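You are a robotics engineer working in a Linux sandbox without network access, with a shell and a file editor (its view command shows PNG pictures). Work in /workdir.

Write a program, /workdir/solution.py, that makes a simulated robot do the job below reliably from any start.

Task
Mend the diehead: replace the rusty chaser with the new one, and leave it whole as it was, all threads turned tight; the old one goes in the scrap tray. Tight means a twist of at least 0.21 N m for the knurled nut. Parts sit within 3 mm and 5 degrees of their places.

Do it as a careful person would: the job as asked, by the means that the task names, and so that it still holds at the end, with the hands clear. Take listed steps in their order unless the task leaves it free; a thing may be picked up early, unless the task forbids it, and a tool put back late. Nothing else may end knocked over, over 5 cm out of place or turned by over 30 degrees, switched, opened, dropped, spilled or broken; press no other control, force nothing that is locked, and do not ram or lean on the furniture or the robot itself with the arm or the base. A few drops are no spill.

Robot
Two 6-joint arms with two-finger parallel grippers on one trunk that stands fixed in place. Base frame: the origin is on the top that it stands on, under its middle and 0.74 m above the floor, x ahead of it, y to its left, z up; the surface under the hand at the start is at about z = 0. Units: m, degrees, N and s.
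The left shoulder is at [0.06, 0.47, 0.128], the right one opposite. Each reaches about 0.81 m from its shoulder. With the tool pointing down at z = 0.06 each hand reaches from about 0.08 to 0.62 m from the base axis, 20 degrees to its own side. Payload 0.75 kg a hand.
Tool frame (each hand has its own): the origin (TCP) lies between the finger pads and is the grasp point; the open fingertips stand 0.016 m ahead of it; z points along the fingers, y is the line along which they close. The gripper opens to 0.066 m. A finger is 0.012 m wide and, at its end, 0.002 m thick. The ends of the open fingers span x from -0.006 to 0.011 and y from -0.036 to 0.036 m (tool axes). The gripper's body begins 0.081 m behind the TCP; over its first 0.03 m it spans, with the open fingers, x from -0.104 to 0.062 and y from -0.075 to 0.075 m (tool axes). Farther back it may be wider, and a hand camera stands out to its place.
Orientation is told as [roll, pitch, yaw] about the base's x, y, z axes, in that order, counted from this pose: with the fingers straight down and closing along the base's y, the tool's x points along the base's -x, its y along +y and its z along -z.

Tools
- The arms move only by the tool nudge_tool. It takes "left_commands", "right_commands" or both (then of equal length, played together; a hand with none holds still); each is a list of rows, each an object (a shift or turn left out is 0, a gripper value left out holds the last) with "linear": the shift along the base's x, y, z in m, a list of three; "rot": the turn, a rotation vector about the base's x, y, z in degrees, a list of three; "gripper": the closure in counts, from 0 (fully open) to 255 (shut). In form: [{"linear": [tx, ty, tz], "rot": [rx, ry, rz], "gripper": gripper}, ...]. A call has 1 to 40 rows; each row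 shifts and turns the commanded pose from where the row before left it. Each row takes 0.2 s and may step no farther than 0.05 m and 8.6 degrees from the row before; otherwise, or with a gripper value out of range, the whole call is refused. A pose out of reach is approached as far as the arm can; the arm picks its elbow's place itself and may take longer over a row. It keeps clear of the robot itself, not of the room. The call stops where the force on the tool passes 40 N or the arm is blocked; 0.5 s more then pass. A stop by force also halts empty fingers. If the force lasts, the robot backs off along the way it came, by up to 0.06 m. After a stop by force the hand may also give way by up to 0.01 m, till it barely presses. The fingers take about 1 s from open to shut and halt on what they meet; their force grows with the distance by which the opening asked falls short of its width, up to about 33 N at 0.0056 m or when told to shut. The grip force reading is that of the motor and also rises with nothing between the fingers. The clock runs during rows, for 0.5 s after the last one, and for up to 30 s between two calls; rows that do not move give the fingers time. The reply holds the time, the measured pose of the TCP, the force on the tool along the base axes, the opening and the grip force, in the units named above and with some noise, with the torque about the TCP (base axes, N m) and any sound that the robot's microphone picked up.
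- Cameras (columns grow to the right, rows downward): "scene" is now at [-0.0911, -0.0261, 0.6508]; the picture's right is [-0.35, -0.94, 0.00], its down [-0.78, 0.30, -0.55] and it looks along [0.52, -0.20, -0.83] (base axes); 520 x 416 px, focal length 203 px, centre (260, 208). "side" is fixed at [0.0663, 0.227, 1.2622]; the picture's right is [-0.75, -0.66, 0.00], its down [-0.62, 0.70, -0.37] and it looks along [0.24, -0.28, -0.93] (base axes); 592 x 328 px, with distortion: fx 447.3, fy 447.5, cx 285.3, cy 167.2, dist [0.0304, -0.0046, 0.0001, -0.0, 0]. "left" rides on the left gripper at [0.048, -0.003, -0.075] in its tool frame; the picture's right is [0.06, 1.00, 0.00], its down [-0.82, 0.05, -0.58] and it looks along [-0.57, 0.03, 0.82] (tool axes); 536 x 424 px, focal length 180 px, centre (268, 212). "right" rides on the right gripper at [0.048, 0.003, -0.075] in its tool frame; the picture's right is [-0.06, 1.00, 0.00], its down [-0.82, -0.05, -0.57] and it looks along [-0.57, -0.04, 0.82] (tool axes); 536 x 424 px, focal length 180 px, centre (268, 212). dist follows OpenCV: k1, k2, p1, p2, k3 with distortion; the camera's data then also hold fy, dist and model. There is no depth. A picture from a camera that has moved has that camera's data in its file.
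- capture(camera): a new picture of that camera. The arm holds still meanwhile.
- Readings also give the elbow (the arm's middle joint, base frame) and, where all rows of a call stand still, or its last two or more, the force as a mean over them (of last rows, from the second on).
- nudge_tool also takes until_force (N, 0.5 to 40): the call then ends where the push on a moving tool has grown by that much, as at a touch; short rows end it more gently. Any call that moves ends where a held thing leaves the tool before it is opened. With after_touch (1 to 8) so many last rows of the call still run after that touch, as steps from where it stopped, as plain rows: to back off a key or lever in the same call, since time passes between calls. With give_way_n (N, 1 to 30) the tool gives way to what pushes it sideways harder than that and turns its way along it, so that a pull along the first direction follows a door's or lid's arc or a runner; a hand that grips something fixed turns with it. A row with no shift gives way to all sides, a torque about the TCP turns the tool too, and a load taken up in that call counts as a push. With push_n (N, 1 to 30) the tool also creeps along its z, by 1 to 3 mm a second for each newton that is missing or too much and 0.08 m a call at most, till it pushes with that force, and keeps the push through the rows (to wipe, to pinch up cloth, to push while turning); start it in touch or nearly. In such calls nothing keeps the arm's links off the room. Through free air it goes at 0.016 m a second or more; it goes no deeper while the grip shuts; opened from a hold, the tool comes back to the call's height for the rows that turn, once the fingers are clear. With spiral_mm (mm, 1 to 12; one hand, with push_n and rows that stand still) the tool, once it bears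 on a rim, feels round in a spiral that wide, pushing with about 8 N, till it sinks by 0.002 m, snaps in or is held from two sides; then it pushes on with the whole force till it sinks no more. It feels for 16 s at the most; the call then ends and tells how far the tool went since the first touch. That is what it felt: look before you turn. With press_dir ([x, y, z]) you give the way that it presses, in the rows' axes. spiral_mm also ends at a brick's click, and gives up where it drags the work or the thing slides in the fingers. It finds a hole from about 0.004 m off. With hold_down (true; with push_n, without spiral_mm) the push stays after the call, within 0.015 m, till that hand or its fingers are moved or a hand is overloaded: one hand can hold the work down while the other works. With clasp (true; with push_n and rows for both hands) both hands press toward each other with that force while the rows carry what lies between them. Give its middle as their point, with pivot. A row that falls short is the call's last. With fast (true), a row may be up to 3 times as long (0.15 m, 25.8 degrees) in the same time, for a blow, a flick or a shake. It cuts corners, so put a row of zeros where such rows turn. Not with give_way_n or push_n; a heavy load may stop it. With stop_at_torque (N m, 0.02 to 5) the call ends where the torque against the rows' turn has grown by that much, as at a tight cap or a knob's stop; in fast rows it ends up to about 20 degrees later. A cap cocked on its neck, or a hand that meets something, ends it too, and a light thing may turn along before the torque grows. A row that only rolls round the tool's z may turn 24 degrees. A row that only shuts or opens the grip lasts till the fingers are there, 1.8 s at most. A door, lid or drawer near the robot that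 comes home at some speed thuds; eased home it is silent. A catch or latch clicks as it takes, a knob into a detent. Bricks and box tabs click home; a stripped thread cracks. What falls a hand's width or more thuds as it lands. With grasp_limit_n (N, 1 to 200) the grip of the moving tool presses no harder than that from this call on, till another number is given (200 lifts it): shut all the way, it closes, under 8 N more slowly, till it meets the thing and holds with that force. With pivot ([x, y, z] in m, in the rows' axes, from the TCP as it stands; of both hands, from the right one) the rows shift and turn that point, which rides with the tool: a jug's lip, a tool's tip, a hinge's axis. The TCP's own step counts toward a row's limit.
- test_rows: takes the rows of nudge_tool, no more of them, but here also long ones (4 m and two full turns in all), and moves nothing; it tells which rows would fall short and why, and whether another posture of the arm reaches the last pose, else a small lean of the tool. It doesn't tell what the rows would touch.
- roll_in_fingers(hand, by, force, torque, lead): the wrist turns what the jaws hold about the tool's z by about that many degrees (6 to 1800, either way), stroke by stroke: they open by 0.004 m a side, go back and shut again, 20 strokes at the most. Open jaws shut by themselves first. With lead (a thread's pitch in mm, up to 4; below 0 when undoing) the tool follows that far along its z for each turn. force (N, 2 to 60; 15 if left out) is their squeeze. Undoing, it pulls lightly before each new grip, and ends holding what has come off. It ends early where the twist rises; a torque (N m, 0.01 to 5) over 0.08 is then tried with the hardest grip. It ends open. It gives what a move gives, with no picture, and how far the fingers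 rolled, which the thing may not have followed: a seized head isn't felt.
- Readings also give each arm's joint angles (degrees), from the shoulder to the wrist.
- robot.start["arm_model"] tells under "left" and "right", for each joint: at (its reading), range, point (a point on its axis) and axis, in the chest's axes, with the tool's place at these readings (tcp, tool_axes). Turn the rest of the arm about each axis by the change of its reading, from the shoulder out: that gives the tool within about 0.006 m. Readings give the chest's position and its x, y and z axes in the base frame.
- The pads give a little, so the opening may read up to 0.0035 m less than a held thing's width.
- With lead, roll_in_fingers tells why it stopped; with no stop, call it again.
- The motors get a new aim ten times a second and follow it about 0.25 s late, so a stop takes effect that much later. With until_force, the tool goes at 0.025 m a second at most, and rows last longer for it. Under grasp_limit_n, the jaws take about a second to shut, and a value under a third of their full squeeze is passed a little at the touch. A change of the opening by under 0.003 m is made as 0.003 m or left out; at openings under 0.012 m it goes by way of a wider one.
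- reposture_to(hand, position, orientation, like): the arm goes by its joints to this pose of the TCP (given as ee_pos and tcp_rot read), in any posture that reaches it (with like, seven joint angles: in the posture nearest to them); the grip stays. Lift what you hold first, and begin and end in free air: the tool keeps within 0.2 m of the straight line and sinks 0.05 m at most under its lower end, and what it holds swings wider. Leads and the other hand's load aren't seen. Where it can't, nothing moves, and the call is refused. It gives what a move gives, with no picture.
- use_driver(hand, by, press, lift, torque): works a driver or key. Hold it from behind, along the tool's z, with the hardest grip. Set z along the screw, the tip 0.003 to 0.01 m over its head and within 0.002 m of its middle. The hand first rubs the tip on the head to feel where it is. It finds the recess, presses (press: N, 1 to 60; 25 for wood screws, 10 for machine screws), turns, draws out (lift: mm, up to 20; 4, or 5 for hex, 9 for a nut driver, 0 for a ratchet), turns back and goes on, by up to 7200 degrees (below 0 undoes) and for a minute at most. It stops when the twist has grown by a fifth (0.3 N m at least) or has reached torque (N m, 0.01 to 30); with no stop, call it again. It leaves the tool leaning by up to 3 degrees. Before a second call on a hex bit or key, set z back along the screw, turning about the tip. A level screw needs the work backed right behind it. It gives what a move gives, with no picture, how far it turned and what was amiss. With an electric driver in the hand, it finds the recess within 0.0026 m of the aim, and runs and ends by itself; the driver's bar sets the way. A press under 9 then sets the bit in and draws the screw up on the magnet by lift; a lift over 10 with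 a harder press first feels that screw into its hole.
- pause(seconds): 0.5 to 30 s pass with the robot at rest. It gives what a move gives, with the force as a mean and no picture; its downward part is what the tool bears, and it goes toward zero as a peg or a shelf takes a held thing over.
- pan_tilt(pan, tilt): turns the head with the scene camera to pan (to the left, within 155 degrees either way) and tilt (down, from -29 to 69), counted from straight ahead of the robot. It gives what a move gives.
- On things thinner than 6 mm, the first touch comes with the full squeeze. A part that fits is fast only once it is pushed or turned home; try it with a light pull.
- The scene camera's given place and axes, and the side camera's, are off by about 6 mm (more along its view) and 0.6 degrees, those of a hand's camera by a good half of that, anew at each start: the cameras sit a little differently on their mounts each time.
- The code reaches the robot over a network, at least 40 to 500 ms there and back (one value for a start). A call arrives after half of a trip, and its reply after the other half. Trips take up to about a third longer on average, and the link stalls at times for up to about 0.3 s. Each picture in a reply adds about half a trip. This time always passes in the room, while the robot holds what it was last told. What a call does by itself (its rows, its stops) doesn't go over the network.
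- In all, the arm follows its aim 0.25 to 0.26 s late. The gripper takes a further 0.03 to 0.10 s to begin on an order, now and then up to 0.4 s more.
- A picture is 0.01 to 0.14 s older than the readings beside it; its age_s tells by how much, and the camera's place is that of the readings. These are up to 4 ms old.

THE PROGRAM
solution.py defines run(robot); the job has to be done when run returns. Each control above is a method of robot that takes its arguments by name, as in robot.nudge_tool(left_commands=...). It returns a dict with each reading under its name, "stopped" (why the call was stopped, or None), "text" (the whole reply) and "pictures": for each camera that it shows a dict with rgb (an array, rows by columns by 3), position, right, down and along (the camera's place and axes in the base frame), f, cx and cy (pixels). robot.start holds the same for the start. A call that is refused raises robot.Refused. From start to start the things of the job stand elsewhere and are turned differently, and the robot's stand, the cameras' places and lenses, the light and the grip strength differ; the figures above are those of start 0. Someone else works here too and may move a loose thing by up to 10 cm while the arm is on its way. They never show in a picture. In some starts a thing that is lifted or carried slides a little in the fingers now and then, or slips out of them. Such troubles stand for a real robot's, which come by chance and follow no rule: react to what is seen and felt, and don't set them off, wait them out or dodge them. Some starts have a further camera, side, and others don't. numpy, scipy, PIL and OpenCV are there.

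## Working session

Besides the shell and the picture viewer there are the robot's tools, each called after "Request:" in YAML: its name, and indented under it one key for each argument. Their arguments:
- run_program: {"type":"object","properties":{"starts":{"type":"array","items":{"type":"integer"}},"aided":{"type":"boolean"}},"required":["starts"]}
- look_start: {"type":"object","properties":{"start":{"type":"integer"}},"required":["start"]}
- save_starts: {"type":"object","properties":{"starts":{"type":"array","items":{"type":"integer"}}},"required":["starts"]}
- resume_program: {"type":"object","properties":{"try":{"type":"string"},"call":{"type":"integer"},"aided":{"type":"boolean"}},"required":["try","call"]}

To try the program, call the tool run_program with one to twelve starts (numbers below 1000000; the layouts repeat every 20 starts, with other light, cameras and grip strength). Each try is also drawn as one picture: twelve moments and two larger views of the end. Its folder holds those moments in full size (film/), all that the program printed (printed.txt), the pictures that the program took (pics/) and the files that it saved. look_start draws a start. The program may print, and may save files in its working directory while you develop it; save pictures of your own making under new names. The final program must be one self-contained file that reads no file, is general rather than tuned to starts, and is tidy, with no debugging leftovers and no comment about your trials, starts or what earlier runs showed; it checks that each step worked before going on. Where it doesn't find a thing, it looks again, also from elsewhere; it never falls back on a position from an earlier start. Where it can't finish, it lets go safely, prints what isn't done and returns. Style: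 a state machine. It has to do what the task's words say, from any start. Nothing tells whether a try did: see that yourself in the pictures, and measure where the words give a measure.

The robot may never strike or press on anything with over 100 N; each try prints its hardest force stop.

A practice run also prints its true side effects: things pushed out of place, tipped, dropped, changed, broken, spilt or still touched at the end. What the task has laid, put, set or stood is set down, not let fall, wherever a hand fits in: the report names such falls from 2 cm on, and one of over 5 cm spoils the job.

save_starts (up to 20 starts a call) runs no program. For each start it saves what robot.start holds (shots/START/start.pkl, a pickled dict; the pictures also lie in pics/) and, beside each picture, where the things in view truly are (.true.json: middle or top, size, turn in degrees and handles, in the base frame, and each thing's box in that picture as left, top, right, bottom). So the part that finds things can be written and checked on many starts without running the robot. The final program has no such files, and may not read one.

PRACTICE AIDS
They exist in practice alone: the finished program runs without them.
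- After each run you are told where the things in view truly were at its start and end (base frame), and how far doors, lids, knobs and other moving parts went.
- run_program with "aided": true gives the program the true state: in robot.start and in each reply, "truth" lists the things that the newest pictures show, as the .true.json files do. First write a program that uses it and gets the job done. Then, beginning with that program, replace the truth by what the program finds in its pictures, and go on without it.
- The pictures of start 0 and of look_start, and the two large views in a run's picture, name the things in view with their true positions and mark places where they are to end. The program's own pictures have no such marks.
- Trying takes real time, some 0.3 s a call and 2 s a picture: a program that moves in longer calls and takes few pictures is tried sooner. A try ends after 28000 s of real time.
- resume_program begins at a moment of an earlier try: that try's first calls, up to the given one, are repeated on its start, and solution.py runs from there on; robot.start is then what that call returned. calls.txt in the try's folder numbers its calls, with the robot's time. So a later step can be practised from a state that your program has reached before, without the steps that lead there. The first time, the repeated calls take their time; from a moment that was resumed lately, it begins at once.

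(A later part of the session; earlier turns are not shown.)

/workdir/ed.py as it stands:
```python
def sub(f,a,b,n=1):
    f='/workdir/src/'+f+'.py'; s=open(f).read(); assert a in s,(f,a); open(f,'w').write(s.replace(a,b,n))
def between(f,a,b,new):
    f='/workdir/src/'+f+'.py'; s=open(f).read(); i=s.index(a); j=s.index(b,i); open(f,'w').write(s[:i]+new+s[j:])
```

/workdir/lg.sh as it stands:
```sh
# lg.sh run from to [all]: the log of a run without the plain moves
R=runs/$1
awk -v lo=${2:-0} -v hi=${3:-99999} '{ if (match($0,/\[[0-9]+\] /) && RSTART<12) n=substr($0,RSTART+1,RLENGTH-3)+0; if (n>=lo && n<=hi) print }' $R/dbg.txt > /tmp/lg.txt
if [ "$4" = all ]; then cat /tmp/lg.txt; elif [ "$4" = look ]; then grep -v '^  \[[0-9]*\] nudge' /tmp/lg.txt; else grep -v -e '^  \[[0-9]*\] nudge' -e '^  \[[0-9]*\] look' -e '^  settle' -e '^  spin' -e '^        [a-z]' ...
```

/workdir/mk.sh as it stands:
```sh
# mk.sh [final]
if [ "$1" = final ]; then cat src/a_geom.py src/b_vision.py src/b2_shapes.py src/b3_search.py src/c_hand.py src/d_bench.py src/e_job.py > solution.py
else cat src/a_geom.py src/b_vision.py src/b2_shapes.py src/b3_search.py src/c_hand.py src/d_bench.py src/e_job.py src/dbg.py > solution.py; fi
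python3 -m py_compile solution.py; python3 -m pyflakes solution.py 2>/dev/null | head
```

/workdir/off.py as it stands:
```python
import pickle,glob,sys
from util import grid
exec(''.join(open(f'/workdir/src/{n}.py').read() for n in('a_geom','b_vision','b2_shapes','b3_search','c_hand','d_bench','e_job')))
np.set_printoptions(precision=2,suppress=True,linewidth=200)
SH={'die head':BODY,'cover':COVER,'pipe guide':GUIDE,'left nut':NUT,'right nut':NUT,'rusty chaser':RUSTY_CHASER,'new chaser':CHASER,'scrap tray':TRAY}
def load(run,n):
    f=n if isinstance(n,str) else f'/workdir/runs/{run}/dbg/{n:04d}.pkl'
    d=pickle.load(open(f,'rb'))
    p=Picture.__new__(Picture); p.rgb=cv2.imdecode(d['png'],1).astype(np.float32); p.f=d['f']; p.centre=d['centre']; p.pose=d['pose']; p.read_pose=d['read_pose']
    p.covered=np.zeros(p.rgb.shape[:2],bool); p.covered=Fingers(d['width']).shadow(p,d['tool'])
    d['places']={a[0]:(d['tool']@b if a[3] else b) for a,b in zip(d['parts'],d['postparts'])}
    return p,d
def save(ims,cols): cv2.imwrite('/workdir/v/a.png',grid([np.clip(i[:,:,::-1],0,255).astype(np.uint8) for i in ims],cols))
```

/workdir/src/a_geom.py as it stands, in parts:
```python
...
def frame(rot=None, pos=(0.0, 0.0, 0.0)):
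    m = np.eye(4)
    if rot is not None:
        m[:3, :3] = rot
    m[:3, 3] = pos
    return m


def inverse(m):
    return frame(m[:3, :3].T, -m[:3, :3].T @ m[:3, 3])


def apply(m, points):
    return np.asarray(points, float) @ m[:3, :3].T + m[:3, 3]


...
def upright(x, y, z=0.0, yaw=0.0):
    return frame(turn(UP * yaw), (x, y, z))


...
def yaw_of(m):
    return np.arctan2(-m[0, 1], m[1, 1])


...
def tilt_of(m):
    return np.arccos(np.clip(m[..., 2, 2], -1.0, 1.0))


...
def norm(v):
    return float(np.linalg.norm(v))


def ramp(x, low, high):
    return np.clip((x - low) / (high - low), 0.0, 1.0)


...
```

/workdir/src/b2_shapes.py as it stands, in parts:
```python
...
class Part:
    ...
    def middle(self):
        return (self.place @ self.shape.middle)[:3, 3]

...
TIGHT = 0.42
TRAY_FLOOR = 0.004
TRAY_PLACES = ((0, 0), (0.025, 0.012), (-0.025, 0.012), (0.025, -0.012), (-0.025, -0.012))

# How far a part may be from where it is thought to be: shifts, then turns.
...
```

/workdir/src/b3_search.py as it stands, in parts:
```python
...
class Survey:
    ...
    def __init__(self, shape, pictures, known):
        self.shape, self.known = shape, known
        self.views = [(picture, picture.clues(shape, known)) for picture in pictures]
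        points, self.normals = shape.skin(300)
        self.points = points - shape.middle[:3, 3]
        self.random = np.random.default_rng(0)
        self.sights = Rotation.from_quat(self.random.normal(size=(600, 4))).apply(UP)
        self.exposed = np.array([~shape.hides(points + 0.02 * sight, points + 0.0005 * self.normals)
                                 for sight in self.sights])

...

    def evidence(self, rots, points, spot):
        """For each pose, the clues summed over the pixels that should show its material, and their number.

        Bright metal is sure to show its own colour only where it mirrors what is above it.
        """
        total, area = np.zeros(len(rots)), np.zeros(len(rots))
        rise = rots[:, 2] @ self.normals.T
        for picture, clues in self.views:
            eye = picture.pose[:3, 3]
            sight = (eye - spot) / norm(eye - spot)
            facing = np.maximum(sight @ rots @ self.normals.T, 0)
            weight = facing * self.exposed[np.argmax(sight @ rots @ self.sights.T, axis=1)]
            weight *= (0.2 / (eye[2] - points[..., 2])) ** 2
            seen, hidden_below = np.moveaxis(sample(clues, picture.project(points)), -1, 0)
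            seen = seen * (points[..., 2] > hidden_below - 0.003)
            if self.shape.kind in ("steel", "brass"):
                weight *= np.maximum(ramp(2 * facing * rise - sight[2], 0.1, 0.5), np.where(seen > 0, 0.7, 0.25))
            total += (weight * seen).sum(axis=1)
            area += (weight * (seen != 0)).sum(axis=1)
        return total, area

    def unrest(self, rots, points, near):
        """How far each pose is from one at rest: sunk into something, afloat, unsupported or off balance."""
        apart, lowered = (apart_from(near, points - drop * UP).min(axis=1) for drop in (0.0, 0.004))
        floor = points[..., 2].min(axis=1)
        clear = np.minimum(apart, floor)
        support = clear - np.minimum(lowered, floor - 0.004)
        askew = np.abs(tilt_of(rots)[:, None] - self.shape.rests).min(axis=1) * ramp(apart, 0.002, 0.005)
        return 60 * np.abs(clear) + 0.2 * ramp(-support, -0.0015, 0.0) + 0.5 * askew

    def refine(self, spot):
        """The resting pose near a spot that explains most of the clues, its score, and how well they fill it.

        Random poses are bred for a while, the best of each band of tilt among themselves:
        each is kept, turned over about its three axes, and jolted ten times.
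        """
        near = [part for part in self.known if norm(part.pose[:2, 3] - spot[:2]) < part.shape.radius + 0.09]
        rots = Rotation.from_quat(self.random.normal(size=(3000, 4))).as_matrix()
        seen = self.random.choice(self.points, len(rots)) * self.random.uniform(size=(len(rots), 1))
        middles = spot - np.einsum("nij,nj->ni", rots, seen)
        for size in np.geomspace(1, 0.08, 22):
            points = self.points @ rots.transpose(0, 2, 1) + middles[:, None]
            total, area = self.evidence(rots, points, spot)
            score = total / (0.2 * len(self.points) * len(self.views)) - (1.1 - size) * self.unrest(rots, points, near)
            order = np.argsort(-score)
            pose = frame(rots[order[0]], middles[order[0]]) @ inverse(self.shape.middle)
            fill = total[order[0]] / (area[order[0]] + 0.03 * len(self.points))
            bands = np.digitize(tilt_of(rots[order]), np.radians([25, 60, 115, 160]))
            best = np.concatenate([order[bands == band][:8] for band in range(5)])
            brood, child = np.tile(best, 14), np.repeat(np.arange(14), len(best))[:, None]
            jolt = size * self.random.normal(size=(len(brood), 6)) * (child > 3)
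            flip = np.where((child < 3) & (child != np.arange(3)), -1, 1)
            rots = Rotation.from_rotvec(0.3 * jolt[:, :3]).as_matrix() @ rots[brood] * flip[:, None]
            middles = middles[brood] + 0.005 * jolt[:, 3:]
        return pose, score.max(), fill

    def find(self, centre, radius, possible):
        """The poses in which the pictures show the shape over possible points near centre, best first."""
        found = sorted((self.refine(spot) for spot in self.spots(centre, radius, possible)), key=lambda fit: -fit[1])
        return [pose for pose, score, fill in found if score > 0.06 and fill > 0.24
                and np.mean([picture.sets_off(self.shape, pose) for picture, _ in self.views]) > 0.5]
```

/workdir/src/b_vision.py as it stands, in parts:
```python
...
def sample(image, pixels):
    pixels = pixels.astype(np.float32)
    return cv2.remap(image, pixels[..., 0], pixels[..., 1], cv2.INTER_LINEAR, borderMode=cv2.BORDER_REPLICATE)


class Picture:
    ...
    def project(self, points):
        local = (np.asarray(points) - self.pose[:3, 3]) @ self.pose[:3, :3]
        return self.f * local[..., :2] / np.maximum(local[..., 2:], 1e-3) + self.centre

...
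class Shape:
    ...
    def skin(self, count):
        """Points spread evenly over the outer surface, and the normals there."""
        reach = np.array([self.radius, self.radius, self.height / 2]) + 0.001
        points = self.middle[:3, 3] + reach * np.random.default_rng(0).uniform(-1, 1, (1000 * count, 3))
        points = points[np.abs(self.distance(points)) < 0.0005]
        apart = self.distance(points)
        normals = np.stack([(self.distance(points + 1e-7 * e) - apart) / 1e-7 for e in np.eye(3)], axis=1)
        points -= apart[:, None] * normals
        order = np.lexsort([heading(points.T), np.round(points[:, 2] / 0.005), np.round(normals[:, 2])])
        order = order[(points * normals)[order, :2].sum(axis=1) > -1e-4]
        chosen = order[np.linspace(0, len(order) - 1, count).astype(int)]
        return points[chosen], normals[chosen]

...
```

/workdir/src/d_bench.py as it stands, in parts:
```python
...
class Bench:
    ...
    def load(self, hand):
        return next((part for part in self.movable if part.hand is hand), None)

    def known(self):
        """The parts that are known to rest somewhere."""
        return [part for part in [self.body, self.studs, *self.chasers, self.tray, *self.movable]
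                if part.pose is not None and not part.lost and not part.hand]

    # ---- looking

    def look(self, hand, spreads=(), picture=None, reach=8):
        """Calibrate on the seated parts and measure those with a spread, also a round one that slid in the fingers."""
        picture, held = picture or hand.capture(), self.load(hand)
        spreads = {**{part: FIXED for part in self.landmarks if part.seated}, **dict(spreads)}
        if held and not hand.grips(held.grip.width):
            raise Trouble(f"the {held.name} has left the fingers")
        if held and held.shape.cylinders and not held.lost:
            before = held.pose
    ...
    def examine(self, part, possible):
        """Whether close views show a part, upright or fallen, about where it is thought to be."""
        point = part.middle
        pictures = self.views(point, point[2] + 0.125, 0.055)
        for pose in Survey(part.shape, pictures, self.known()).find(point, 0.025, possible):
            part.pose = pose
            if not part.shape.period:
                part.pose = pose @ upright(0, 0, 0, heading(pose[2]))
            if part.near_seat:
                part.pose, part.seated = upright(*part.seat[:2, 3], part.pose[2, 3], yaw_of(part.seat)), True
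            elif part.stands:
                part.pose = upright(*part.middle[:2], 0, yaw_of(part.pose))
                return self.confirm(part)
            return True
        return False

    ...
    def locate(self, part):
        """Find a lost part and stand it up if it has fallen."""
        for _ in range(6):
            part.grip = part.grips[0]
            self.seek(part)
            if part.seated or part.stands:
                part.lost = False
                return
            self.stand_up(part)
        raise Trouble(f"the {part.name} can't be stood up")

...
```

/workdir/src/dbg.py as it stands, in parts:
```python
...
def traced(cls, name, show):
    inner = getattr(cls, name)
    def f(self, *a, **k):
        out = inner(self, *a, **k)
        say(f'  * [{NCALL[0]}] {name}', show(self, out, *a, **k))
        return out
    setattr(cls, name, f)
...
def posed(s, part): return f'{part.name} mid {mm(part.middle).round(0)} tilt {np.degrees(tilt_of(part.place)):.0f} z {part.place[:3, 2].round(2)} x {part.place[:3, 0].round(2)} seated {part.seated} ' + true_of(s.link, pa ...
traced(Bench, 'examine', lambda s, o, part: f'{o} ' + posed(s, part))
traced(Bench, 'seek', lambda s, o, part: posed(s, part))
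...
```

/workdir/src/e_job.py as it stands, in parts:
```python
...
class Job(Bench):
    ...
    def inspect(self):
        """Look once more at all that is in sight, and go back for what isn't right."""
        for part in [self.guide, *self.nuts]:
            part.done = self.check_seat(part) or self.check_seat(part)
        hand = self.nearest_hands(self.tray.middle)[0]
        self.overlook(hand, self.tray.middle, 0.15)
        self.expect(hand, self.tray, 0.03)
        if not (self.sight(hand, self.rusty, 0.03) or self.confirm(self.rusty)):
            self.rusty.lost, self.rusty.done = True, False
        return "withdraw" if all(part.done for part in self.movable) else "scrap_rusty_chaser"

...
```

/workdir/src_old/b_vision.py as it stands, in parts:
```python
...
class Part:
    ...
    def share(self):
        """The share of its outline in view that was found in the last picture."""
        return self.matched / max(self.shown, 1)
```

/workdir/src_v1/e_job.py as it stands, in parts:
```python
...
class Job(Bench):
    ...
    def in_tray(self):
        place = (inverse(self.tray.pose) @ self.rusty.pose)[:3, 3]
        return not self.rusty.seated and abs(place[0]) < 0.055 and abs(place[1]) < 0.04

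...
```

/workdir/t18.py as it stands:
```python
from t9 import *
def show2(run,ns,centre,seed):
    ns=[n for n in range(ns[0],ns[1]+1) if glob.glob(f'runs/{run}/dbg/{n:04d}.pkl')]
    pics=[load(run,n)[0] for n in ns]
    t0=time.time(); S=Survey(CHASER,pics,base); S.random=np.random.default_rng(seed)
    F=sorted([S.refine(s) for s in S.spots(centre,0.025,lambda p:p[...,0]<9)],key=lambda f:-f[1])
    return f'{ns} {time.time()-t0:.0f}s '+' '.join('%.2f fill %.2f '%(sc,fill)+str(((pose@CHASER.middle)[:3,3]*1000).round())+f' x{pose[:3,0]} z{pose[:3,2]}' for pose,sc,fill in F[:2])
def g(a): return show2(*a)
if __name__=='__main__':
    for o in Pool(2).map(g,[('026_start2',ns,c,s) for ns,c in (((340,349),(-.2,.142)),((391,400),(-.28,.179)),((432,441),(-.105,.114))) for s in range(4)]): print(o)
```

```bash
cd /workdir && python3 - <<'EOF'
from ed import *
sub('b3_search',"shape.skin(300)","shape.skin(2400)")
sub('b_vision',"(1000 * count, 3)","(200 * count, 3)")
between('b3_search',"    def evidence(","    def unrest(",'''    def evidence(self, rots, points, spot, stride):
        """For each pose, the mean clue over the pixels that should show its material, and their share.

        Bright metal is sure to show its own colour only where it mirrors what is above it.
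        """
        total, area = np.zeros(len(rots)), np.zeros(len(rots))
        normals, exposed = self.normals[::stride], self.exposed[:, ::stride]
        rise = rots[:, 2] @ normals.T
        for picture, clues in self.views:
            eye = picture.pose[:3, 3]
            sight = (eye - spot) / norm(eye - spot)
            facing = np.maximum(sight @ rots @ normals.T, 0)
            weight = facing * exposed[np.argmax(sight @ rots @ self.sights.T, axis=1)]
            weight *= (0.2 / (eye[2] - points[..., 2])) ** 2
            seen, hidden_below = np.moveaxis(sample(clues, picture.project(points)), -1, 0)
            seen = seen * (points[..., 2] > hidden_below - 0.003)
            if self.shape.kind in ("steel", "brass"):
                weight *= np.maximum(ramp(2 * facing * rise - sight[2], 0.1, 0.5), np.where(seen > 0, 0.7, 0.25))
            total += (weight * seen).mean(axis=1) / len(self.views)
            area += (weight * (seen != 0)).mean(axis=1) / len(self.views)
        return total, area

''')
between('b3_search',"        for size in np.geomspace","            bands = ","""        for size in np.geomspace(1, 0.06, 26):
            stride = 8 if size > 0.22 else 1
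            points = self.points[::stride] @ rots.transpose(0, 2, 1) + middles[:, None]
            total, area = self.evidence(rots, points, spot, stride)
            score = total / 0.2 - (1.1 - size) * self.unrest(rots, points[:, ::1 + 2 // stride], near)
            order = np.argsort(-score)
            pose = frame(rots[order[0]], middles[order[0]]) @ inverse(self.shape.middle)
            fill = total[order[0]] / (area[order[0]] + 0.006)
""")
sub('b3_search',"order[bands == band][:8]","order[bands == band][:stride]")
sub('b3_search',"""        each is kept, turned over about its three axes, and jolted ten times.
""","""        each is kept, turned over about its three axes, and jolted ten times. In the later
        rounds fewer poses are judged by more points.
""")
EOF
python3 t18.py; python3 t9.py
```

```text
[341, 345, 349] 8s 1.07 fill 0.76 [-202.  142.    9.] x[-0.37 -0.92  0.13] z[-0.93  0.37 -0.  ]
[341, 345, 349] 6s 1.07 fill 0.76 [-203.  142.   10.] x[-0.42 -0.9   0.14] z[-0.91  0.42 -0.01]
[341, 345, 349] 8s 1.08 fill 0.79 [-203.  142.    7.] x[-0.38 -0.93  0.01] z[-0.93  0.38 -0.01]
[341, 345, 349] 7s 1.08 fill 0.79 [-202.  143.    8.] x[-0.4  -0.92 -0.04] z[-0.92  0.4  -0.  ]
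[392, 396, 400] 4s 1.02 fill 0.74 [-280.  180.    7.] x[-0.02  1.   -0.02] z[ 1.    0.02 -0.  ]
[392, 396, 400] 5s 1.04 fill 0.75 [-281.  179.    7.] x[-0.1   1.   -0.01] z[ 1.    0.1  -0.01]
[392, 396, 400] 5s 1.01 fill 0.72 [-281.  178.   10.] x[ 0.04  0.98 -0.18] z[ 1.   -0.05 -0.  ]
[392, 396, 400] 4s 1.03 fill 0.75 [-280.  179.    8.] x[-0.09  0.99 -0.06] z[ 1.    0.09 -0.01]
[433, 435, 437, 439, 441] 20s 0.51 fill 0.63 [-107.  114.   16.] x[-0.48  0.88 -0.03] z[0.   0.04 1.  ]
[433, 435, 437, 439, 441] 19s 0.51 fill 0.63 [-106.  114.   15.] x[-0.53  0.85  0.  ] z[-0.   -0.01  1.  ]
[433, 435, 437, 439, 441] 18s 0.52 fill 0.63 [-106.  114.   15.] x[ 0.44 -0.9  -0.01] z[ 0.   -0.01  1.  ]
[433, 435, 437, 439, 441] 20s 0.52 fill 0.64 [-107.  114.   15.] x[ 0.51 -0.86 -0.01] z[0.01 0.   1.  ]
026_start0 722 35s [([-143.0, -20.0, 14.0], 0)]
   0.85 fill 0.84 off 1.0 [-144.  -20.   14.]tilt 0 head 131
   0.83 fill 0.83 off 1.0 [-143.  -20.   15.]tilt 2 head 82
026_start3 87 145s [([-3.0, 1.0, 89.0], 27)]
   0.81 fill 0.75 off 1.0 [-4.  0. 90.]tilt 25 head 168
   0.79 fill 0.75 off 1.0 [-3.  1. 89.]tilt 21 head 166
   0.78 fill 0.74 off 1.0 [-4.  0. 90.]tilt 25 head 168
026_start3 169 13s [([-220.0, 84.0, 14.0], 0)]
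   0.83 fill 0.74 off 1.0 [-221.   83.   14.]tilt 1 head -46
   0.82 fill 0.74 off 1.0 [-220.   84.   15.]tilt 1 head -9
026_start3 128 22s [([-123.0, 86.0, 23.0], 75)]
   0.77 fill 0.75 off 1.0 [-124.   85.   24.]tilt 77 head 155
024_start7 420 20s [([-115.0, 141.0, 13.0], 76), ([20.0, -195.0, 20.0], 0)]
   0.18 fill 0.33 off 1.0 [-114.  141.   13.]tilt 76 head -6
026_start1 266 19s [([-212.0, 172.0, 20.0], 0), ([53.0, -145.0, 20.0], 180)]
   0.13 fill 0.26 off 1.0 [  55. -146.   20.]tilt 179 head -12
023_start17 144 133s [([-2.0, 4.0, 70.0], 145), ([0.0, -45.0, 86.0], 0)]
   0.37 fill 0.40 off 1.0 [-2.  3. 70.]tilt 143 head -48
   0.36 fill 0.39 off 1.0 [-2.  4. 70.]tilt 143 head -45
   0.32 fill 0.34 off 1.0 [-3.  7. 75.]tilt 155 head -59
025_start17 175 86s [([4.0, 4.0, 70.0], 149), ([0.0, -45.0, 86.0], 0)]
   0.17 fill 0.28 off 1.0 [ 4.  3. 71.]tilt 145 head -133
   0.16 fill 0.26 off 1.0 [ 7.  7. 81.]tilt 134 head -132
   0.08 fill 0.24 off 1.0 [-1. -3. 22.]tilt 35 head 60
025_start17 197 77s [([4.0, 4.0, 70.0], 149), ([0.0, -45.0, 86.0], 0)]
   0.17 fill 0.29 off 1.0 [ 3.  3. 70.]tilt 145 head -129
   0.14 fill 0.23 off 1.0 [ 7.  8. 82.]tilt 136 head -125
   0.04 fill 0.08 off 1.0 [ 1.  3. 22.]tilt 26 head -134
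025_start17 219 80s [([4.0, 4.0, 70.0], 149), ([0.0, -45.0, 86.0], 0)]
   0.15 fill 0.25 off 1.0 [ 4.  3. 70.]tilt 146 head -133
   0.12 fill 0.20 off 1.0 [ 5.  7. 79.]tilt 134 head -125
   0.04 fill 0.21 off 1.0 [ 1. -2. 59.]tilt 41 head 84
```

```bash
cd /workdir && python3 - <<'EOF'
from ed import *
sub('b3_search',"""        askew = np.abs(tilt_of(rots)[:, None] - self.shape.rests).min(axis=1) * ramp(apart, 0.002, 0.005)
        return 60 * np.abs(clear) + 0.2 * ramp(-support, -0.0015, 0.0) + 0.5 * askew
""","""        askew = np.abs(tilt_of(rots)[:, None] - self.shape.rests).min(axis=1)
        if self.shape.boxes:
            askew = np.linalg.norm(np.sort(np.abs(rots[:, 2]))[:, :2], axis=1)
        return 60 * np.abs(clear) + 0.2 * ramp(-support, -0.0015, 0.0) + 0.5 * askew * ramp(apart, 0.002, 0.005)
""")
sub('b3_search',"fill > 0.24","fill > 0.2")
sub('d_bench',"""                part.pose = upright(*part.middle[:2], 0, yaw_of(part.pose))
""","""                part.pose = upright(*part.middle[:2], TRAY_FLOOR * self.in_tray(part), yaw_of(part.pose))
""")
sub('d_bench',"""            if part.seated or part.stands:
                part.lost = False
""","""            part.done = part is self.rusty and self.in_tray(part)
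            if part.seated or part.stands or part.done:
                part.lost = False
""")
sub('d_bench',"""    # ---- looking
""","""    def in_tray(self, part):
        return self.tray in self.known() and bool((abs(apply(inverse(self.tray.pose), part.middle)) < TRAY_ROOM).all())

    # ---- looking
""")
sub('b2_shapes',"TRAY_FLOOR = 0.004\n","TRAY_FLOOR = 0.004\nTRAY_ROOM = (0.06, 0.045, 0.028)\n")
sub('e_job',"""            self.rusty.lost, self.rusty.done = True, False
""","""            self.rusty.done = False
            self.locate(self.rusty)
""")
sub('dbg',"traced(Bench, 'examine', lambda s, o, part: ","traced(Bench, 'examine', lambda s, o, part, possible: ")
EOF
cat > stress.txt <<'EOF'
{
0.3403: [('remove_cover','cover','lift',(0.003,0.003,0.012),(0,0,0)), ('fit_guide','pipe guide','lift',(0,0,0.02),(45,0,0))],
0.3239: [('scrap_rusty_chaser','rusty chaser','lift',(0,0,0.012),(0,0,0)), ('fit_nuts','right nut','lift',(0,0,0.02),(0,35,0))],
0.3339: [('fit_new_chaser','new chaser','lift',(0,0,0.02),(-30,20,0))],
0.282: [('remove_guide','pipe guide','lift',(0.008,0,0.012),(0,0,0)), ('remove_cover','cover','lift',(0.01,0.02,0.012),(0,0,0))],
}
EOF
sh mk.sh
```

```text
(no output)
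```

Request:
run_program:
  starts: [0,1,2,3,17]
  aided: true

```text
start 0: the program ran to its end; ended at 2563 s after 1002 calls; force stops 5, the hardest at 47 N; side effects: none; picture: runs/027_start0/film.png
truly, at the start (base frame, m): chaser middle [0.381, -0.091, 0.045], turned -45.0 degrees; chaser middle [0.381, -0.043, 0.045], turned 45.0 degrees; new chaser middle [0.265, -0.078, 0.015], turned -21.0 degrees; die head cover middle [0.357, -0.067, 0.07], turned -90.0 degrees; pipe guide middle [0.357, -0.067, 0.077], turned -90.0 degrees; knurled nut middle [0.357, -0.022, 0.086], turned -90.0 degrees; knurled nut middle [0.357, -0.112, 0.086], turned -90.0 degrees; scrap tray top [0.405, -0.219, 0.004], turned 15.0 degrees; stop rod middle [0.424, 0.15, 0.059], turned -90.0 degrees; taper shank middle [0.337, 0.19, 0.047], turned -90.0 degrees; planet pin middle [0.25, 0.135, 0.036], turned -90.0 degrees; planet pin middle [0.25, 0.182, 0.036], turned -90.0 degrees; sun gear spindle middle [0.424, 0.23, 0.058], turned -90.0 degrees; scrap tray middle [0.405, -0.219, 0.015], turned 15.0 degrees; planet pin middle [0.25, 0.229, 0.036], turned -90.0 degrees; blue banded die middle [0.27, -0.36, 0.011], turned -90.0 degrees
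truly, at the end (base frame, m): chaser middle [0.381, -0.091, 0.045], turned -46.0 degrees; new chaser middle [0.333, -0.043, 0.045], turned 135.0 degrees; die head cover middle [0.357, -0.067, 0.07], turned -90.0 degrees; pipe guide middle [0.357, -0.067, 0.077], turned -179.0 degrees; knurled nut middle [0.357, -0.022, 0.086], turned 106.0 degrees; knurled nut middle [0.357, -0.112, 0.086], turned 60.0 degrees; rusty chaser middle [0.407, -0.218, 0.019], turned 15.0 degrees; scrap tray top [0.405, -0.219, 0.004], turned 15.0 degrees; red ringed tap middle [0.272, -0.444, 0.054], turned -90.0 degrees; blue ringed tap middle [0.337, -0.444, 0.064], turned -90.0 degrees; flanged bush middle [0.25, 0.396, 0.021], turned -90.0 degrees; thrust collar middle [0.25, 0.338, 0.016], turned -90.0 degrees; blue banded die middle [0.27, -0.36, 0.011], turned -90.0 degrees; rod buffer middle [0.25, 0.282, 0.023], turned -90.0 degrees; planet pin middle [0.25, 0.229, 0.036], turned -90.0 degrees; planet gear middle [0.252, 0.46, 0.023], turned -68.0 degrees
he measured one
[263] LOST right nut last [-194. -183.] [([-201.0, -91.0, 20.0], 29.0, 0), ([2.0, -45.0, 109.0], 33.0, 0)]
[301] INJECTED drop of cover [  3.   3. 111.]
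[307] remove_cover: the cover has left the fingers
[307] LOST cover last [5. 3.] [([107.0, -3.0, 34.0], -76.0, 26)]
[341] remove_cover: the right hand was stopped: stopped in row 2 (right hand): the force on the tool passed its limit at 40 N (the readings are from after the stop); the commanded pose is now the measured one
[341] LOST cover last [105.  -4.] [([107.0, -3.0, 34.0], -76.0, 26)]
[373] remove_cover: the right hand was stopped: stopped in row 2 (right hand): the force on the tool passed its limit at 42 N (the readings are from after the stop); the commanded pose is now the measured one
[373] LOST cover last [109.  -3.] [([110.0, -2.0, 34.0], -76.0, 25)]
[404] remove_cover: the right hand was stopped: stopped in row 2 (right hand): the force on the tool passed its limit at 41 N (the readings are from after the stop); the commanded pose is now the measured one
[404] LOST cover last [109.  -3.] [([111.0, -3.0, 34.0], -75.0, 25)]
[436] remove_cover: the right hand was stopped: stopped in row 2 (right hand): the force on the tool passed its limit at 42 N (the readings are from after the stop); the commanded pose is now the measured one
[436] LOST cover last [111.  -2.] [([114.0, -1.0, 33.0], -75.0, 24)]
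[467] remove_cover: the right hand was stopped: stopped in row 2 (right hand): the force on the tool passed its limit at 47 N (the readings are from after the stop); the commanded pose is now the measured one
[467] LOST cover last [112.  -4.] [([114.0, -2.0, 33.0], -75.0, 24)]
[512] remove_cover: the right hand was stopped: stopped in row 4 (right hand): the arm was blocked; the commanded pose is now the measured one
[522] LOST cover last [-318.  -90.] [([-310.0, -94.0, 79.0], -84.0, 11)]
[618] fit_new_chaser: the new chaser doesn't go all the way down
[903] INJECTED drop of pipe guide [-111. -120.   72.]
[909] fit_guide: the pipe guide has left the fingers
[909] LOST pipe guide last [-111. -110.] [([-112.0, -110.0, 14.0], -88.0, 0)]
[943] fit_guide: the right hand was stopped: stopped in row 6 (right hand): the held thing left the tool; the commanded pose is now the measured one
[943] LOST pipe guide last [-112. -110.] [([-112.0, -110.0, 14.0], -88.0, 0)]
[1002] Done: the new chaser is in, the die head is whole and the rusty chaser is in the scrap tray.
[1002] END None t=2563 cpu=1253

start 1: the program ran to its end; ended at 3836 s after 1590 calls; force stops 1, the hardest at 52 N; side effects: none; picture: runs/027_start1/film.png
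truly, at the start (base frame, m): chaser middle [0.381, -0.041, 0.045], turned -45.0 degrees; chaser middle [0.381, 0.007, 0.045], turned 45.0 degrees; new chaser middle [0.414, 0.11, 0.015], turned -137.0 degrees; die head cover middle [0.357, -0.017, 0.07], turned -90.0 degrees; pipe guide middle [0.357, -0.017, 0.077], turned -90.0 degrees; knurled nut middle [0.357, 0.028, 0.086], turned -90.0 degrees; knurled nut middle [0.357, -0.062, 0.086], turned -90.0 degrees; scrap tray top [0.269, -0.188, 0.004], turned -77.0 degrees; stop rod middle [0.424, 0.2, 0.059], turned -90.0 degrees; planet pin middle [0.25, 0.185, 0.036], turned -90.0 degrees; taper shank middle [0.337, 0.24, 0.047], turned -90.0 degrees; planet pin middle [0.25, 0.232, 0.036], turned -90.0 degrees; sun gear spindle middle [0.424, 0.28, 0.058], turned -90.0 degrees; planet pin middle [0.25, 0.279, 0.036], turned -90.0 degrees; scrap tray middle [0.269, -0.188, 0.015], turned -77.0 degrees; rod buffer middle [0.25, 0.332, 0.023], turned -90.0 degrees
truly, at the end (base frame, m): chaser middle [0.381, -0.041, 0.045], turned -45.0 degrees; chaser middle [0.381, 0.007, 0.045], turned 45.0 degrees; new chaser middle [0.333, 0.007, 0.045], turned 135.0 degrees; die head cover middle [0.357, -0.017, 0.07], turned -90.0 degrees; pipe guide middle [0.357, -0.017, 0.077], turned -90.0 degrees; knurled nut middle [0.357, 0.028, 0.086], turned 110.0 degrees; knurled nut middle [0.357, -0.062, 0.086], turned -157.0 degrees; rusty chaser middle [0.269, -0.186, 0.019], turned 103.0 degrees; scrap tray top [0.269, -0.188, 0.004], turned -77.0 degrees; red ringed tap middle [0.272, -0.394, 0.054], turned -90.0 degrees; blue ringed tap middle [0.337, -0.394, 0.064], turned -90.0 degrees; planet pin middle [0.25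, 0.279, 0.036], turned -90.0 degrees; rod buffer middle [0.25, 0.332, 0.023], turned -90.0 degrees; thrust collar middle [0.25, 0.388, 0.016], turned -90.0 degrees; flanged bush middle [0.25, 0.446, 0.021], turned -90.0 degrees; planet pin middle [0.25, 0.232, 0.036], turned -90.0 degrees
[318] INJECTED drop of rusty chaser [-23.  25.  87.]
[324] scrap_rusty_chaser: the rusty chaser has left the fingers
[324] LOST rusty chaser last [-22.  25.] [([-30.0, 15.0, 53.0], 154.0, 90)]
[413] scrap_rusty_chaser: the left hand was stopped: stopped in row 2 (left hand): the force on the tool passed its limit at 52 N (the readings are from after the stop); the commanded pose is now the measured one
[415] LOST rusty chaser last [-304.  181.] [([-289.0, 171.0, 7.0], 60.0, 90)]
[623] fit_new_chaser: the left hand was stopped: stopped in row 3 (left hand): the held thing left the tool; the commanded pose is now the measured one
[623] LOST new chaser last [ 57. 127.] [([56.0, 127.0, 41.0], -137.0, 0)]
[717] fit_new_chaser: the left hand was stopped: stopped in row 7 (left hand): the held thing left the tool; the commanded pose is now the measured one
[717] LOST new chaser last [-240.  255.] [([-285.0, 170.0, 36.0], -120.0, 90)]
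[1074] INJECTED drop of right nut [-204. -255.   63.]
[1080] fit_nuts: the right nut has left the fingers
[1080] LOST right nut last [-215. -255.] [([0.0, 45.0, 86.0], 110.0, 0), ([-315.0, -332.0, 20.0], -158.0, 180)]
[1130] fit_nuts: the right hand doesn't get to its place
[1130] LOST right nut last [-314. -332.] [([0.0, 45.0, 86.0], 110.0, 0), ([-315.0, -332.0, 20.0], -158.0, 180)]
[1180] fit_nuts: the right hand doesn't get to its place
[1180] LOST right nut last [-313. -332.] [([0.0, 45.0, 86.0], 110.0, 0), ([-315.0, -332.0, 20.0], -158.0, 180)]
[1228] fit_nuts: the right hand can't get near [-0.311 -0.167  0.16 ]
[1238] LOST right nut last [  58. -202.] [([0.0, 45.0, 86.0], 110.0, 0), ([59.0, -202.0, 57.0], 109.0, 173)]
[1590] Done: the new chaser is in, the die head is whole and the rusty chaser is in the scrap tray.
[1590] END None t=3836 cpu=1275

start 2: the program ran to its end; ended at 3498 s after 1317 calls; force stops 0; side effects: none; picture: runs/027_start2/film.png
truly, at the start (base frame, m): chaser middle [0.381, -0.041, 0.045], turned -45.0 degrees; chaser middle [0.381, 0.007, 0.045], turned 45.0 degrees; new chaser middle [0.212, 0.079, 0.015], turned 116.0 degrees; die head cover middle [0.357, -0.017, 0.07], turned -90.0 degrees; pipe guide middle [0.357, -0.017, 0.077], turned -90.0 degrees; knurled nut middle [0.357, 0.028, 0.086], turned -90.0 degrees; knurled nut middle [0.357, -0.062, 0.086], turned -90.0 degrees; scrap tray top [0.393, -0.191, 0.004], turned -98.0 degrees; stop rod middle [0.424, 0.2, 0.059], turned -90.0 degrees; planet pin middle [0.25, 0.185, 0.036], turned -90.0 degrees; taper shank middle [0.337, 0.24, 0.047], turned -90.0 degrees; planet pin middle [0.25, 0.232, 0.036], turned -90.0 degrees; sun gear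 spindle middle [0.424, 0.28, 0.058], turned -90.0 degrees; planet pin middle [0.25, 0.279, 0.036], turned -90.0 degrees; scrap tray middle [0.393, -0.191, 0.015], turned -98.0 degrees; blue ringed tap middle [0.337, -0.394, 0.064], turned -90.0 degrees
truly, at the end (base frame, m): chaser middle [0.381, -0.041, 0.045], turned -45.0 degrees; new chaser middle [0.333, 0.008, 0.045], turned 135.0 degrees; die head cover middle [0.357, -0.017, 0.07], turned -90.0 degrees; pipe guide middle [0.357, -0.016, 0.077], turned -90.0 degrees; knurled nut middle [0.357, 0.028, 0.086], turned -19.0 degrees; knurled nut middle [0.357, -0.062, 0.086], turned 127.0 degrees; rusty chaser middle [0.392, -0.19, 0.019], turned 82.0 degrees; scrap tray top [0.393, -0.191, 0.004], turned -98.0 degrees; red ringed tap middle [0.272, -0.394, 0.054], turned -90.0 degrees; blue ringed tap middle [0.337, -0.394, 0.064], turned -90.0 degrees; rod buffer middle [0.25, 0.332, 0.023], turned -90.0 degrees; planet pin middle [0.25, 0.279, 0.036], turned -90.0 degrees; thrust collar middle [0.25, 0.388, 0.016], turned -90.0 degrees; flanged bush middle [0.25, 0.446, 0.021], turned -90.0 degrees; blue banded die middle [0.27, -0.31, 0.011], turned -90.0 degrees; planet pin middle [0.25, 0.232, 0.036], turned -90.0 degrees
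[320] INJECTED drop of new chaser [-155.   88.   66.]
[326] fit_new_chaser: the new chaser has left the fingers
[326] LOST new chaser last [-158.   80.] [([-121.0, 9.0, 7.0], -91.0, 90)]
[522] fit_nuts: the left nut isn't where it was
[522] LOST left nut last [-209.  178.] [([-182.0, 244.0, 13.0], -18.0, 76), ([-191.0, -141.0, 20.0], 35.0, 0)]
[785] fit_nuts: the left nut can't be stood up
[785] LOST left nut last [-283.  183.] [([-267.0, 174.0, 52.0], -104.0, 76), ([-191.0, -141.0, 20.0], 35.0, 0)]
[1317] Done: the new chaser is in, the die head is whole and the rusty chaser is in the scrap tray.
[1317] END None t=3498 cpu=772

start 3: the program ran to its end; ended at 2280 s after 1011 calls; force stops 6, the hardest at 48 N; side effects: none; picture: runs/027_start3/film.png
truly, at the start (base frame, m): chaser middle [0.331, 0.059, 0.045], turned -45.0 degrees; chaser middle [0.331, 0.107, 0.045], turned 45.0 degrees; new chaser middle [0.17, 0.069, 0.015], turned 163.0 degrees; die head cover middle [0.307, 0.083, 0.07], turned -90.0 degrees; pipe guide middle [0.307, 0.083, 0.077], turned -90.0 degrees; knurled nut middle [0.307, 0.128, 0.086], turned -90.0 degrees; knurled nut middle [0.307, 0.038, 0.086], turned -90.0 degrees; rusty chaser middle [0.283, 0.107, 0.045], turned 135.0 degrees; scrap tray top [0.371, -0.099, 0.004], turned -98.0 degrees; scrap tray middle [0.371, -0.099, 0.015], turned -98.0 degrees; stop rod middle [0.374, 0.3, 0.059], turned -90.0 degrees; green banded die middle [0.369, -0.21, 0.009], turned -90.0 degrees; red banded die middle [0.294, -0.21, 0.007], turned -90.0 degrees; planet pin middle [0.2, 0.285, 0.036], turned -90.0 degrees; taper shank middle [0.287, 0.34, 0.047], turned -90.0 degrees; yellow banded die middle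 [0.444, -0.21, 0.006], turned -90.0 degrees
truly, at the end (base frame, m): chaser middle [0.33, 0.059, 0.045], turned -45.0 degrees; chaser middle [0.331, 0.107, 0.045], turned 46.0 degrees; new chaser middle [0.283, 0.107, 0.045], turned 135.0 degrees; chaser middle [0.283, 0.059, 0.045], turned -135.0 degrees; die head cover middle [0.307, 0.083, 0.07], turned -90.0 degrees; pipe guide middle [0.307, 0.082, 0.077], turned 14.0 degrees; knurled nut middle [0.307, 0.128, 0.086], turned 175.0 degrees; knurled nut middle [0.307, 0.038, 0.086], turned 159.0 degrees; rusty chaser middle [0.372, -0.099, 0.019], turned 172.0 degrees; scrap tray top [0.371, -0.099, 0.004], turned -98.0 degrees; blue ringed tap middle [0.287, -0.294, 0.064], turned -90.0 degrees; red ringed tap middle [0.222, -0.294, 0.054], turned -90.0 degrees; taper shank middle [0.287, 0.34, 0.047], turned -90.0 degrees; planet pin middle [0.2, 0.379, 0.036], turned -90.0 degrees; planet pin middle [0.2, 0.332, 0.036], turned -90.0 degrees; planet pin middle [0.2, 0.285, 0.036], turned -90.0 degrees
[65] INJECTED drop of pipe guide [  8.   1. 122.]
[71] remove_guide: the pipe guide has left the fingers
[71] LOST pipe guide last [8. 1.] [([-2.0, -1.0, 89.0], -86.0, 27)]
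[320] INJECTED drop of cover [ 12.  21. 107.]
[326] remove_cover: the cover has left the fingers
[326] LOST cover last [12. 21.] [([103.0, 26.0, 34.0], -81.0, 25)]
[386] remove_cover: the left hand was stopped: stopped in row 2 (left hand): the arm was blocked (hand on something outside); the commanded pose is now the measured one
[386] LOST cover last [99. 25.] [([103.0, 26.0, 34.0], -81.0, 25)]
[415] remove_cover: the left hand was stopped: stopped in row 2 (left hand): the force on the tool passed its limit at 48 N (the readings are from after the stop); the commanded pose is now the measured one
[415] LOST cover last [103.  24.] [([105.0, 25.0, 34.0], -81.0, 25)]
[444] remove_cover: the left hand was stopped: stopped in row 2 (left hand): the force on the tool passed its limit at 40 N (the readings are from after the stop); the commanded pose is now the measured one
[444] LOST cover last [107.  23.] [([109.0, 24.0, 33.0], -82.0, 24)]
[488] remove_cover: the fingers didn't close on the cover
[488] LOST cover last [110.  22.] [([112.0, 23.0, 33.0], -82.0, 23)]
[636] fit_cover: the left hand was stopped: stopped in row 2 (left hand): the force on the tool passed its limit at 40 N (the readings are from after the stop); the commanded pose is now the measured one
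[663] fit_cover: the left hand was stopped: stopped in row 2 (left hand): the force on the tool passed its limit at 43 N (the readings are from after the stop); the commanded pose is now the measured one
[679] fit_cover: the left hand was stopped: stopped in row 2 (left hand): the force on the tool passed its limit at 42 N (the readings are from after the stop); the commanded pose is now the measured one
[720] fit_cover: the cover doesn't go into its seat
[1011] Done: the new chaser is in, the die head is whole and the rusty chaser is in the scrap tray.
[1011] END None t=2280 cpu=967

start 17: the program ran to its end; ended at 1544 s after 666 calls; force stops 0; side effects: none; picture: runs/027_start17/film.png
truly, at the start (base frame, m): chaser middle [0.381, 0.007, 0.045], turned 45.0 degrees; new chaser middle [0.481, -0.005, 0.015], turned -18.0 degrees; die head cover middle [0.357, -0.017, 0.07], turned -90.0 degrees; pipe guide middle [0.357, -0.017, 0.077], turned -90.0 degrees; knurled nut middle [0.357, 0.028, 0.086], turned -90.0 degrees; knurled nut middle [0.357, -0.062, 0.086], turned -90.0 degrees; scrap tray top [0.439, -0.195, 0.004], turned -81.0 degrees; planet pin middle [0.25, 0.185, 0.036], turned -90.0 degrees; stop rod middle [0.424, 0.2, 0.059], turned -90.0 degrees; planet pin middle [0.25, 0.232, 0.036], turned -90.0 degrees; taper shank middle [0.337, 0.24, 0.047], turned -90.0 degrees; scrap tray middle [0.439, -0.195, 0.015], turned -81.0 degrees; planet pin middle [0.25, 0.279, 0.036], turned -90.0 degrees; blue banded die middle [0.27, -0.31, 0.011], turned -90.0 degrees; red banded die middle [0.344, -0.31, 0.007], turned -90.0 degrees; blue ringed tap middle [0.337, -0.394, 0.064], turned -90.0 degrees
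truly, at the end (base frame, m): chaser middle [0.381, -0.041, 0.045], turned -45.0 degrees; chaser middle [0.381, 0.007, 0.045], turned 45.0 degrees; new chaser middle [0.333, 0.007, 0.045], turned 135.0 degrees; die head cover middle [0.357, -0.017, 0.07], turned -90.0 degrees; pipe guide middle [0.357, -0.017, 0.077], turned -98.0 degrees; knurled nut middle [0.357, 0.028, 0.086], turned 111.0 degrees; knurled nut middle [0.357, -0.062, 0.086], turned 102.0 degrees; rusty chaser middle [0.441, -0.193, 0.019], turned 99.0 degrees; scrap tray top [0.439, -0.195, 0.004], turned -81.0 degrees; red ringed tap middle [0.272, -0.394, 0.054], turned -90.0 degrees; blue ringed tap middle [0.337, -0.394, 0.064], turned -90.0 degrees; rod buffer middle [0.25, 0.332, 0.023], turned -90.0 degrees; planet pin middle [0.25, 0.279, 0.036], turned -90.0 degrees; thrust collar middle [0.25, 0.388, 0.016], turned -90.0 degrees; flanged bush middle [0.25, 0.446, 0.021], turned -90.0 degrees; blue banded die middle [0.27, -0.31, 0.011], turned -90.0 degrees
[666] Done: the new chaser is in, the die head is whole and the rusty chaser is in the scrap tray.
[666] END None t=1543 cpu=60
```

```bash
cd /workdir; W=230 sh lg.sh 027_start0 305 345 all | grep -v "look r" | tail -32; W=230 sh lg.sh 027_start0 470 530 | tail -30
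```

```text
  [311] nudge 3  t=718.9 r [0.3403, -0.0879, 0.1926] [3.2, -1.6, 51.4] F[-3.2, -3.6, -2.1] M[0.08, -0.09, -0.01] w=0.0655 g=0.0
  [313] nudge 11  t=722.3 r [0.3758, -0.0866, 0.1918] [-0.5, -3.2, 120.2] F[-3.3, -4.9, -2.5] M[0.04, -0.06, -0.04] w=0.0655 g=0.1
  [315] nudge 10  t=725.4 r [0.3876, -0.0559, 0.1917] [-3.0, -1.4, -170.1] F[-3.8, -5.0, -2.4] M[0.1, -0.08, -0.01] w=0.0655 g=0.2
  [317] nudge 29  t=732.3 r [0.3302, -0.058, 0.189] [1.9, 2.8, -17.1] F[2.0, 3.2, 0.1] M[0.07, 0.02, 0.02] w=0.0655 g=0.1
  [319] nudge 10  t=735.5 r [0.355, -0.0318, 0.1951] [-1.2, 2.7, -85.1] F[-4.2, -4.8, -2.5] M[0.12, -0.06, 0.0] w=0.0655 g=0.2
  * [320] survey red cpu 86.7 n=3 [100.  -3.  21.] t156 s0.94 f0.84 o1.0; [100.  -3.  21.] t156 s0.83 f0.84 o1.0; [107.  -3.  35.] t25 s0.92 f0.85 o1.0; [67. -1. 54.] t110 s0.55 f0.54 o0.0; [-33. 234.  11.] t0 s-0.15 f-0.20 o0.2; 
  [321] nudge 20  t=770.5 r [0.4168, -0.1063, 0.1448] [3.5, -0.9, 43.0] F[4.4, 3.9, 0.3] M[0.0, 0.06, -0.02] w=0.0655 g=0.0
  [323] nudge 11  t=773.9 r [0.4791, -0.1199, 0.1507] [-0.9, -3.7, 112.7] F[-5.5, -4.3, -1.8] M[0.07, -0.09, -0.02] w=0.0655 g=0.2
  [325] nudge 10  t=777.1 r [0.4816, -0.0956, 0.1487] [-3.0, -0.6, -178.4] F[-5.4, -4.5, -3.1] M[0.09, -0.05, 0.02] w=0.0655 g=0.1
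  [327] nudge 29  t=784.1 r [0.4033, -0.0467, 0.1427] [1.7, 2.7, -24.8] F[0.9, 0.7, -0.9] M[0.01, -0.03, 0.0] w=0.0655 g=0.1
  [329] nudge 10  t=787.4 r [0.4407, -0.053, 0.1521] [-1.1, 2.5, -93.2] F[-0.4, -0.2, -0.5] M[-0.09, -0.01, 0.02] w=0.0655 g=0.1
  * [330] survey red cpu 24.6 n=1 [100.  -4.  20.] t155 s1.80 f0.94 o0.8;
  * [330] examine True cover mid [100.  -4.  20.] tilt 155 z [-0.42  0.01 -0.91] x [-0.71 -0.63  0.32] seated False | err [ -7.  -1. -14.] Tyaw -76.0 Ttilt 26
  * [330] seek cover mid [100.  -4.  20.] tilt 155 z [-0.42  0.01 -0.91] x [-0.71 -0.63  0.32] seated False | err [ -7.  -1. -14.] Tyaw -76.0 Ttilt 26
  [331] nudge 20  t=822.4 r [0.2378, -0.3551, 0.239] [3.5, -1.9, 29.5] F[1.7, 1.2, 1.1] M[-0.01, -0.13, 0.01] w=0.0655 g=0.1
  * [332] plan_rescue right grip 1 slant 18 -> place [-306.  -81.   58.] tilt 90 slant 48
  [333] nudge 37  t=832.7 r [0.4465, -0.0713, 0.1617] [-8.3, 16.9, -175.8] F[-2.7, -2.6, -0.5] M[0.07, 0.0, 0.01] w=0.0655 g=0.0
  [334] nudge 6  t=834.6 r [0.4473, -0.0715, 0.0714] [-8.1, 16.6, -176.3] F[0.5, 0.0, 1.2] M[-0.04, 0.08, -0.03] w=0.0655 g=0.1
  [336] nudge 2  t=836.1 r [0.4482, -0.0731, 0.0535] [-7.7, 16.7, -176.5] F[0.1, 0.3, 0.6] M[-0.04, 0.08, -0.02] w=0.0655 g=0.0
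  settle 1 [ 1.2  0.1 -1.2] [-0.2 -0.1 -0.1]
  [337] nudge 5  t=837.8 r [0.4554, -0.0714, 0.0491] [-9.1, 18.6, -177.3] F[1.0, -1.2, 17.0] M[-0.07, 0.06, -0.03] w=0.0655 g=0.1
  [338] nudge 2  t=838.9 r [0.4571, -0.0713, 0.0482] [-9.7, 18.8, -177.4] F[0.8, -1.7, 32.5] M[-0.4, -0.14, -0.13] w=0.0655 g=0.2
  [339] nudge 2  t=840.0 r [0.4571, -0.0712, 0.0481] [-9.8, 18.7, -177.4] F[5.3, 0.2, 35.0] M[-0.15, -0.25, 0.05] w=0.0655 g=0.4
  [340] nudge 2  t=841.1 r [0.457, -0.0711, 0.0479] [-9.8, 18.7, -177.4] F[6.5, -0.5, 38.1] M[-0.06, -0.36, 0.12] w=0.0655 g=0.0
  [341] nudge 2  t=842.1 r [0.4573, -0.0711, 0.0493] [-9.7, 18.7, -177.4] F[-1.2, 0.6, -0.3] M[-0.07, 0.06, 0.01] w=0.0655 g=0.0
  STOP [341] stopped in row 2 (right hand): the force on the tool passed its limit at 40 N (the readings are from after the stop); the commanded pose is now the measured one [-1.2, 0.6, -0.3] [-0.07, 0.06, 0.01]
!! [341] remove_cover: the right hand was stopped: stopped in row 2 (right hand): the force on the tool passed its limit at 40 N (the readings are from after the stop); the commanded pose is now the measured one
CK 341 lost cover
!! [341] LOST cover last [105.  -4.] [([107.0, -3.0, 34.0], -76.0, 26)]
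  [342] nudge 5  t=843.8 r [0.4542, -0.0713, 0.1559] [-9.6, 18.1, -176.5] F[0.8, -0.4, -1.5] M[0.08, -0.12, 0.03] w=0.0655 g=0.1
  [343] nudge 20  t=848.6 r [0.4356, -0.0921, 0.1927] [3.3, -1.1, 44.5] F[-4.4, -4.2, -2.1] M[0.04, -0.08, 0.01] w=0.0655 g=0.1
  [345] nudge 11  t=852.2 r [0.4648, -0.1019, 0.181] [0.3, -2.7, 112.8] F[6.7, 6.0, 1.0] M[-0.08, 0.07, 0.01] w=0.0655 g=0.1
  * [478] survey red cpu 96.7 n=4 [108.  -3.  19.] t157 s1.23 f0.95 o1.0; [108.  -4.  19.] t158 s1.12 f0.93 o1.0; [107.  -3.  20.] t158 s1.26 f0.92 o1.0; [108.  -3.  19.] t158 s1.25 f0.94 o1.0; [ 77. -15.  58.] t92 s0.56 f0.47 o0.
  * [488] survey red cpu 19.5 n=1 [114.  -4.  34.] t25 s1.83 f0.94 o0.8;
  * [488] examine True cover mid [114.  -4.  34.] tilt 25 z [0.42 0.02 0.91] x [-0.63 -0.71  0.31] seated False | err [-0. -1.  1.] Tyaw -74.0 Ttilt 24
  * [488] seek cover mid [114.  -4.  34.] tilt 25 z [0.42 0.02 0.91] x [-0.63 -0.71  0.31] seated False | err [-0. -1.  1.] Tyaw -74.0 Ttilt 24
  * [490] plan_rescue right grip 1 slant 5 -> place [-312.  -90.    0.] tilt 0 slant 24
  * [507] hold cover right [-3.4  0.  21.8] [23.6  0. ] w=0.0526 g=32.8 q=[  42.   47.   51.    8.   78. -152.]
  STOP [512] stopped in row 4 (right hand): the arm was blocked; the commanded pose is now the measured one [-4.3, -3.8, -4.8] [0.12, -0.06, 0.0]
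!! [512] remove_cover: the right hand was stopped: stopped in row 4 (right hand): the arm was blocked; the commanded pose is now the measured one
  * [514] spot cover base [  34.2 -160.2] yaw -156
  * let_go cover [ 0.   0.  -5.2] [ 0.2 -0.2 -0. ] [-0.4, -0.4, -3.1]
CK 522 lost cover
!! [522] LOST cover last [-318.  -90.] [([-310.0, -94.0, 79.0], -84.0, 11)]
```

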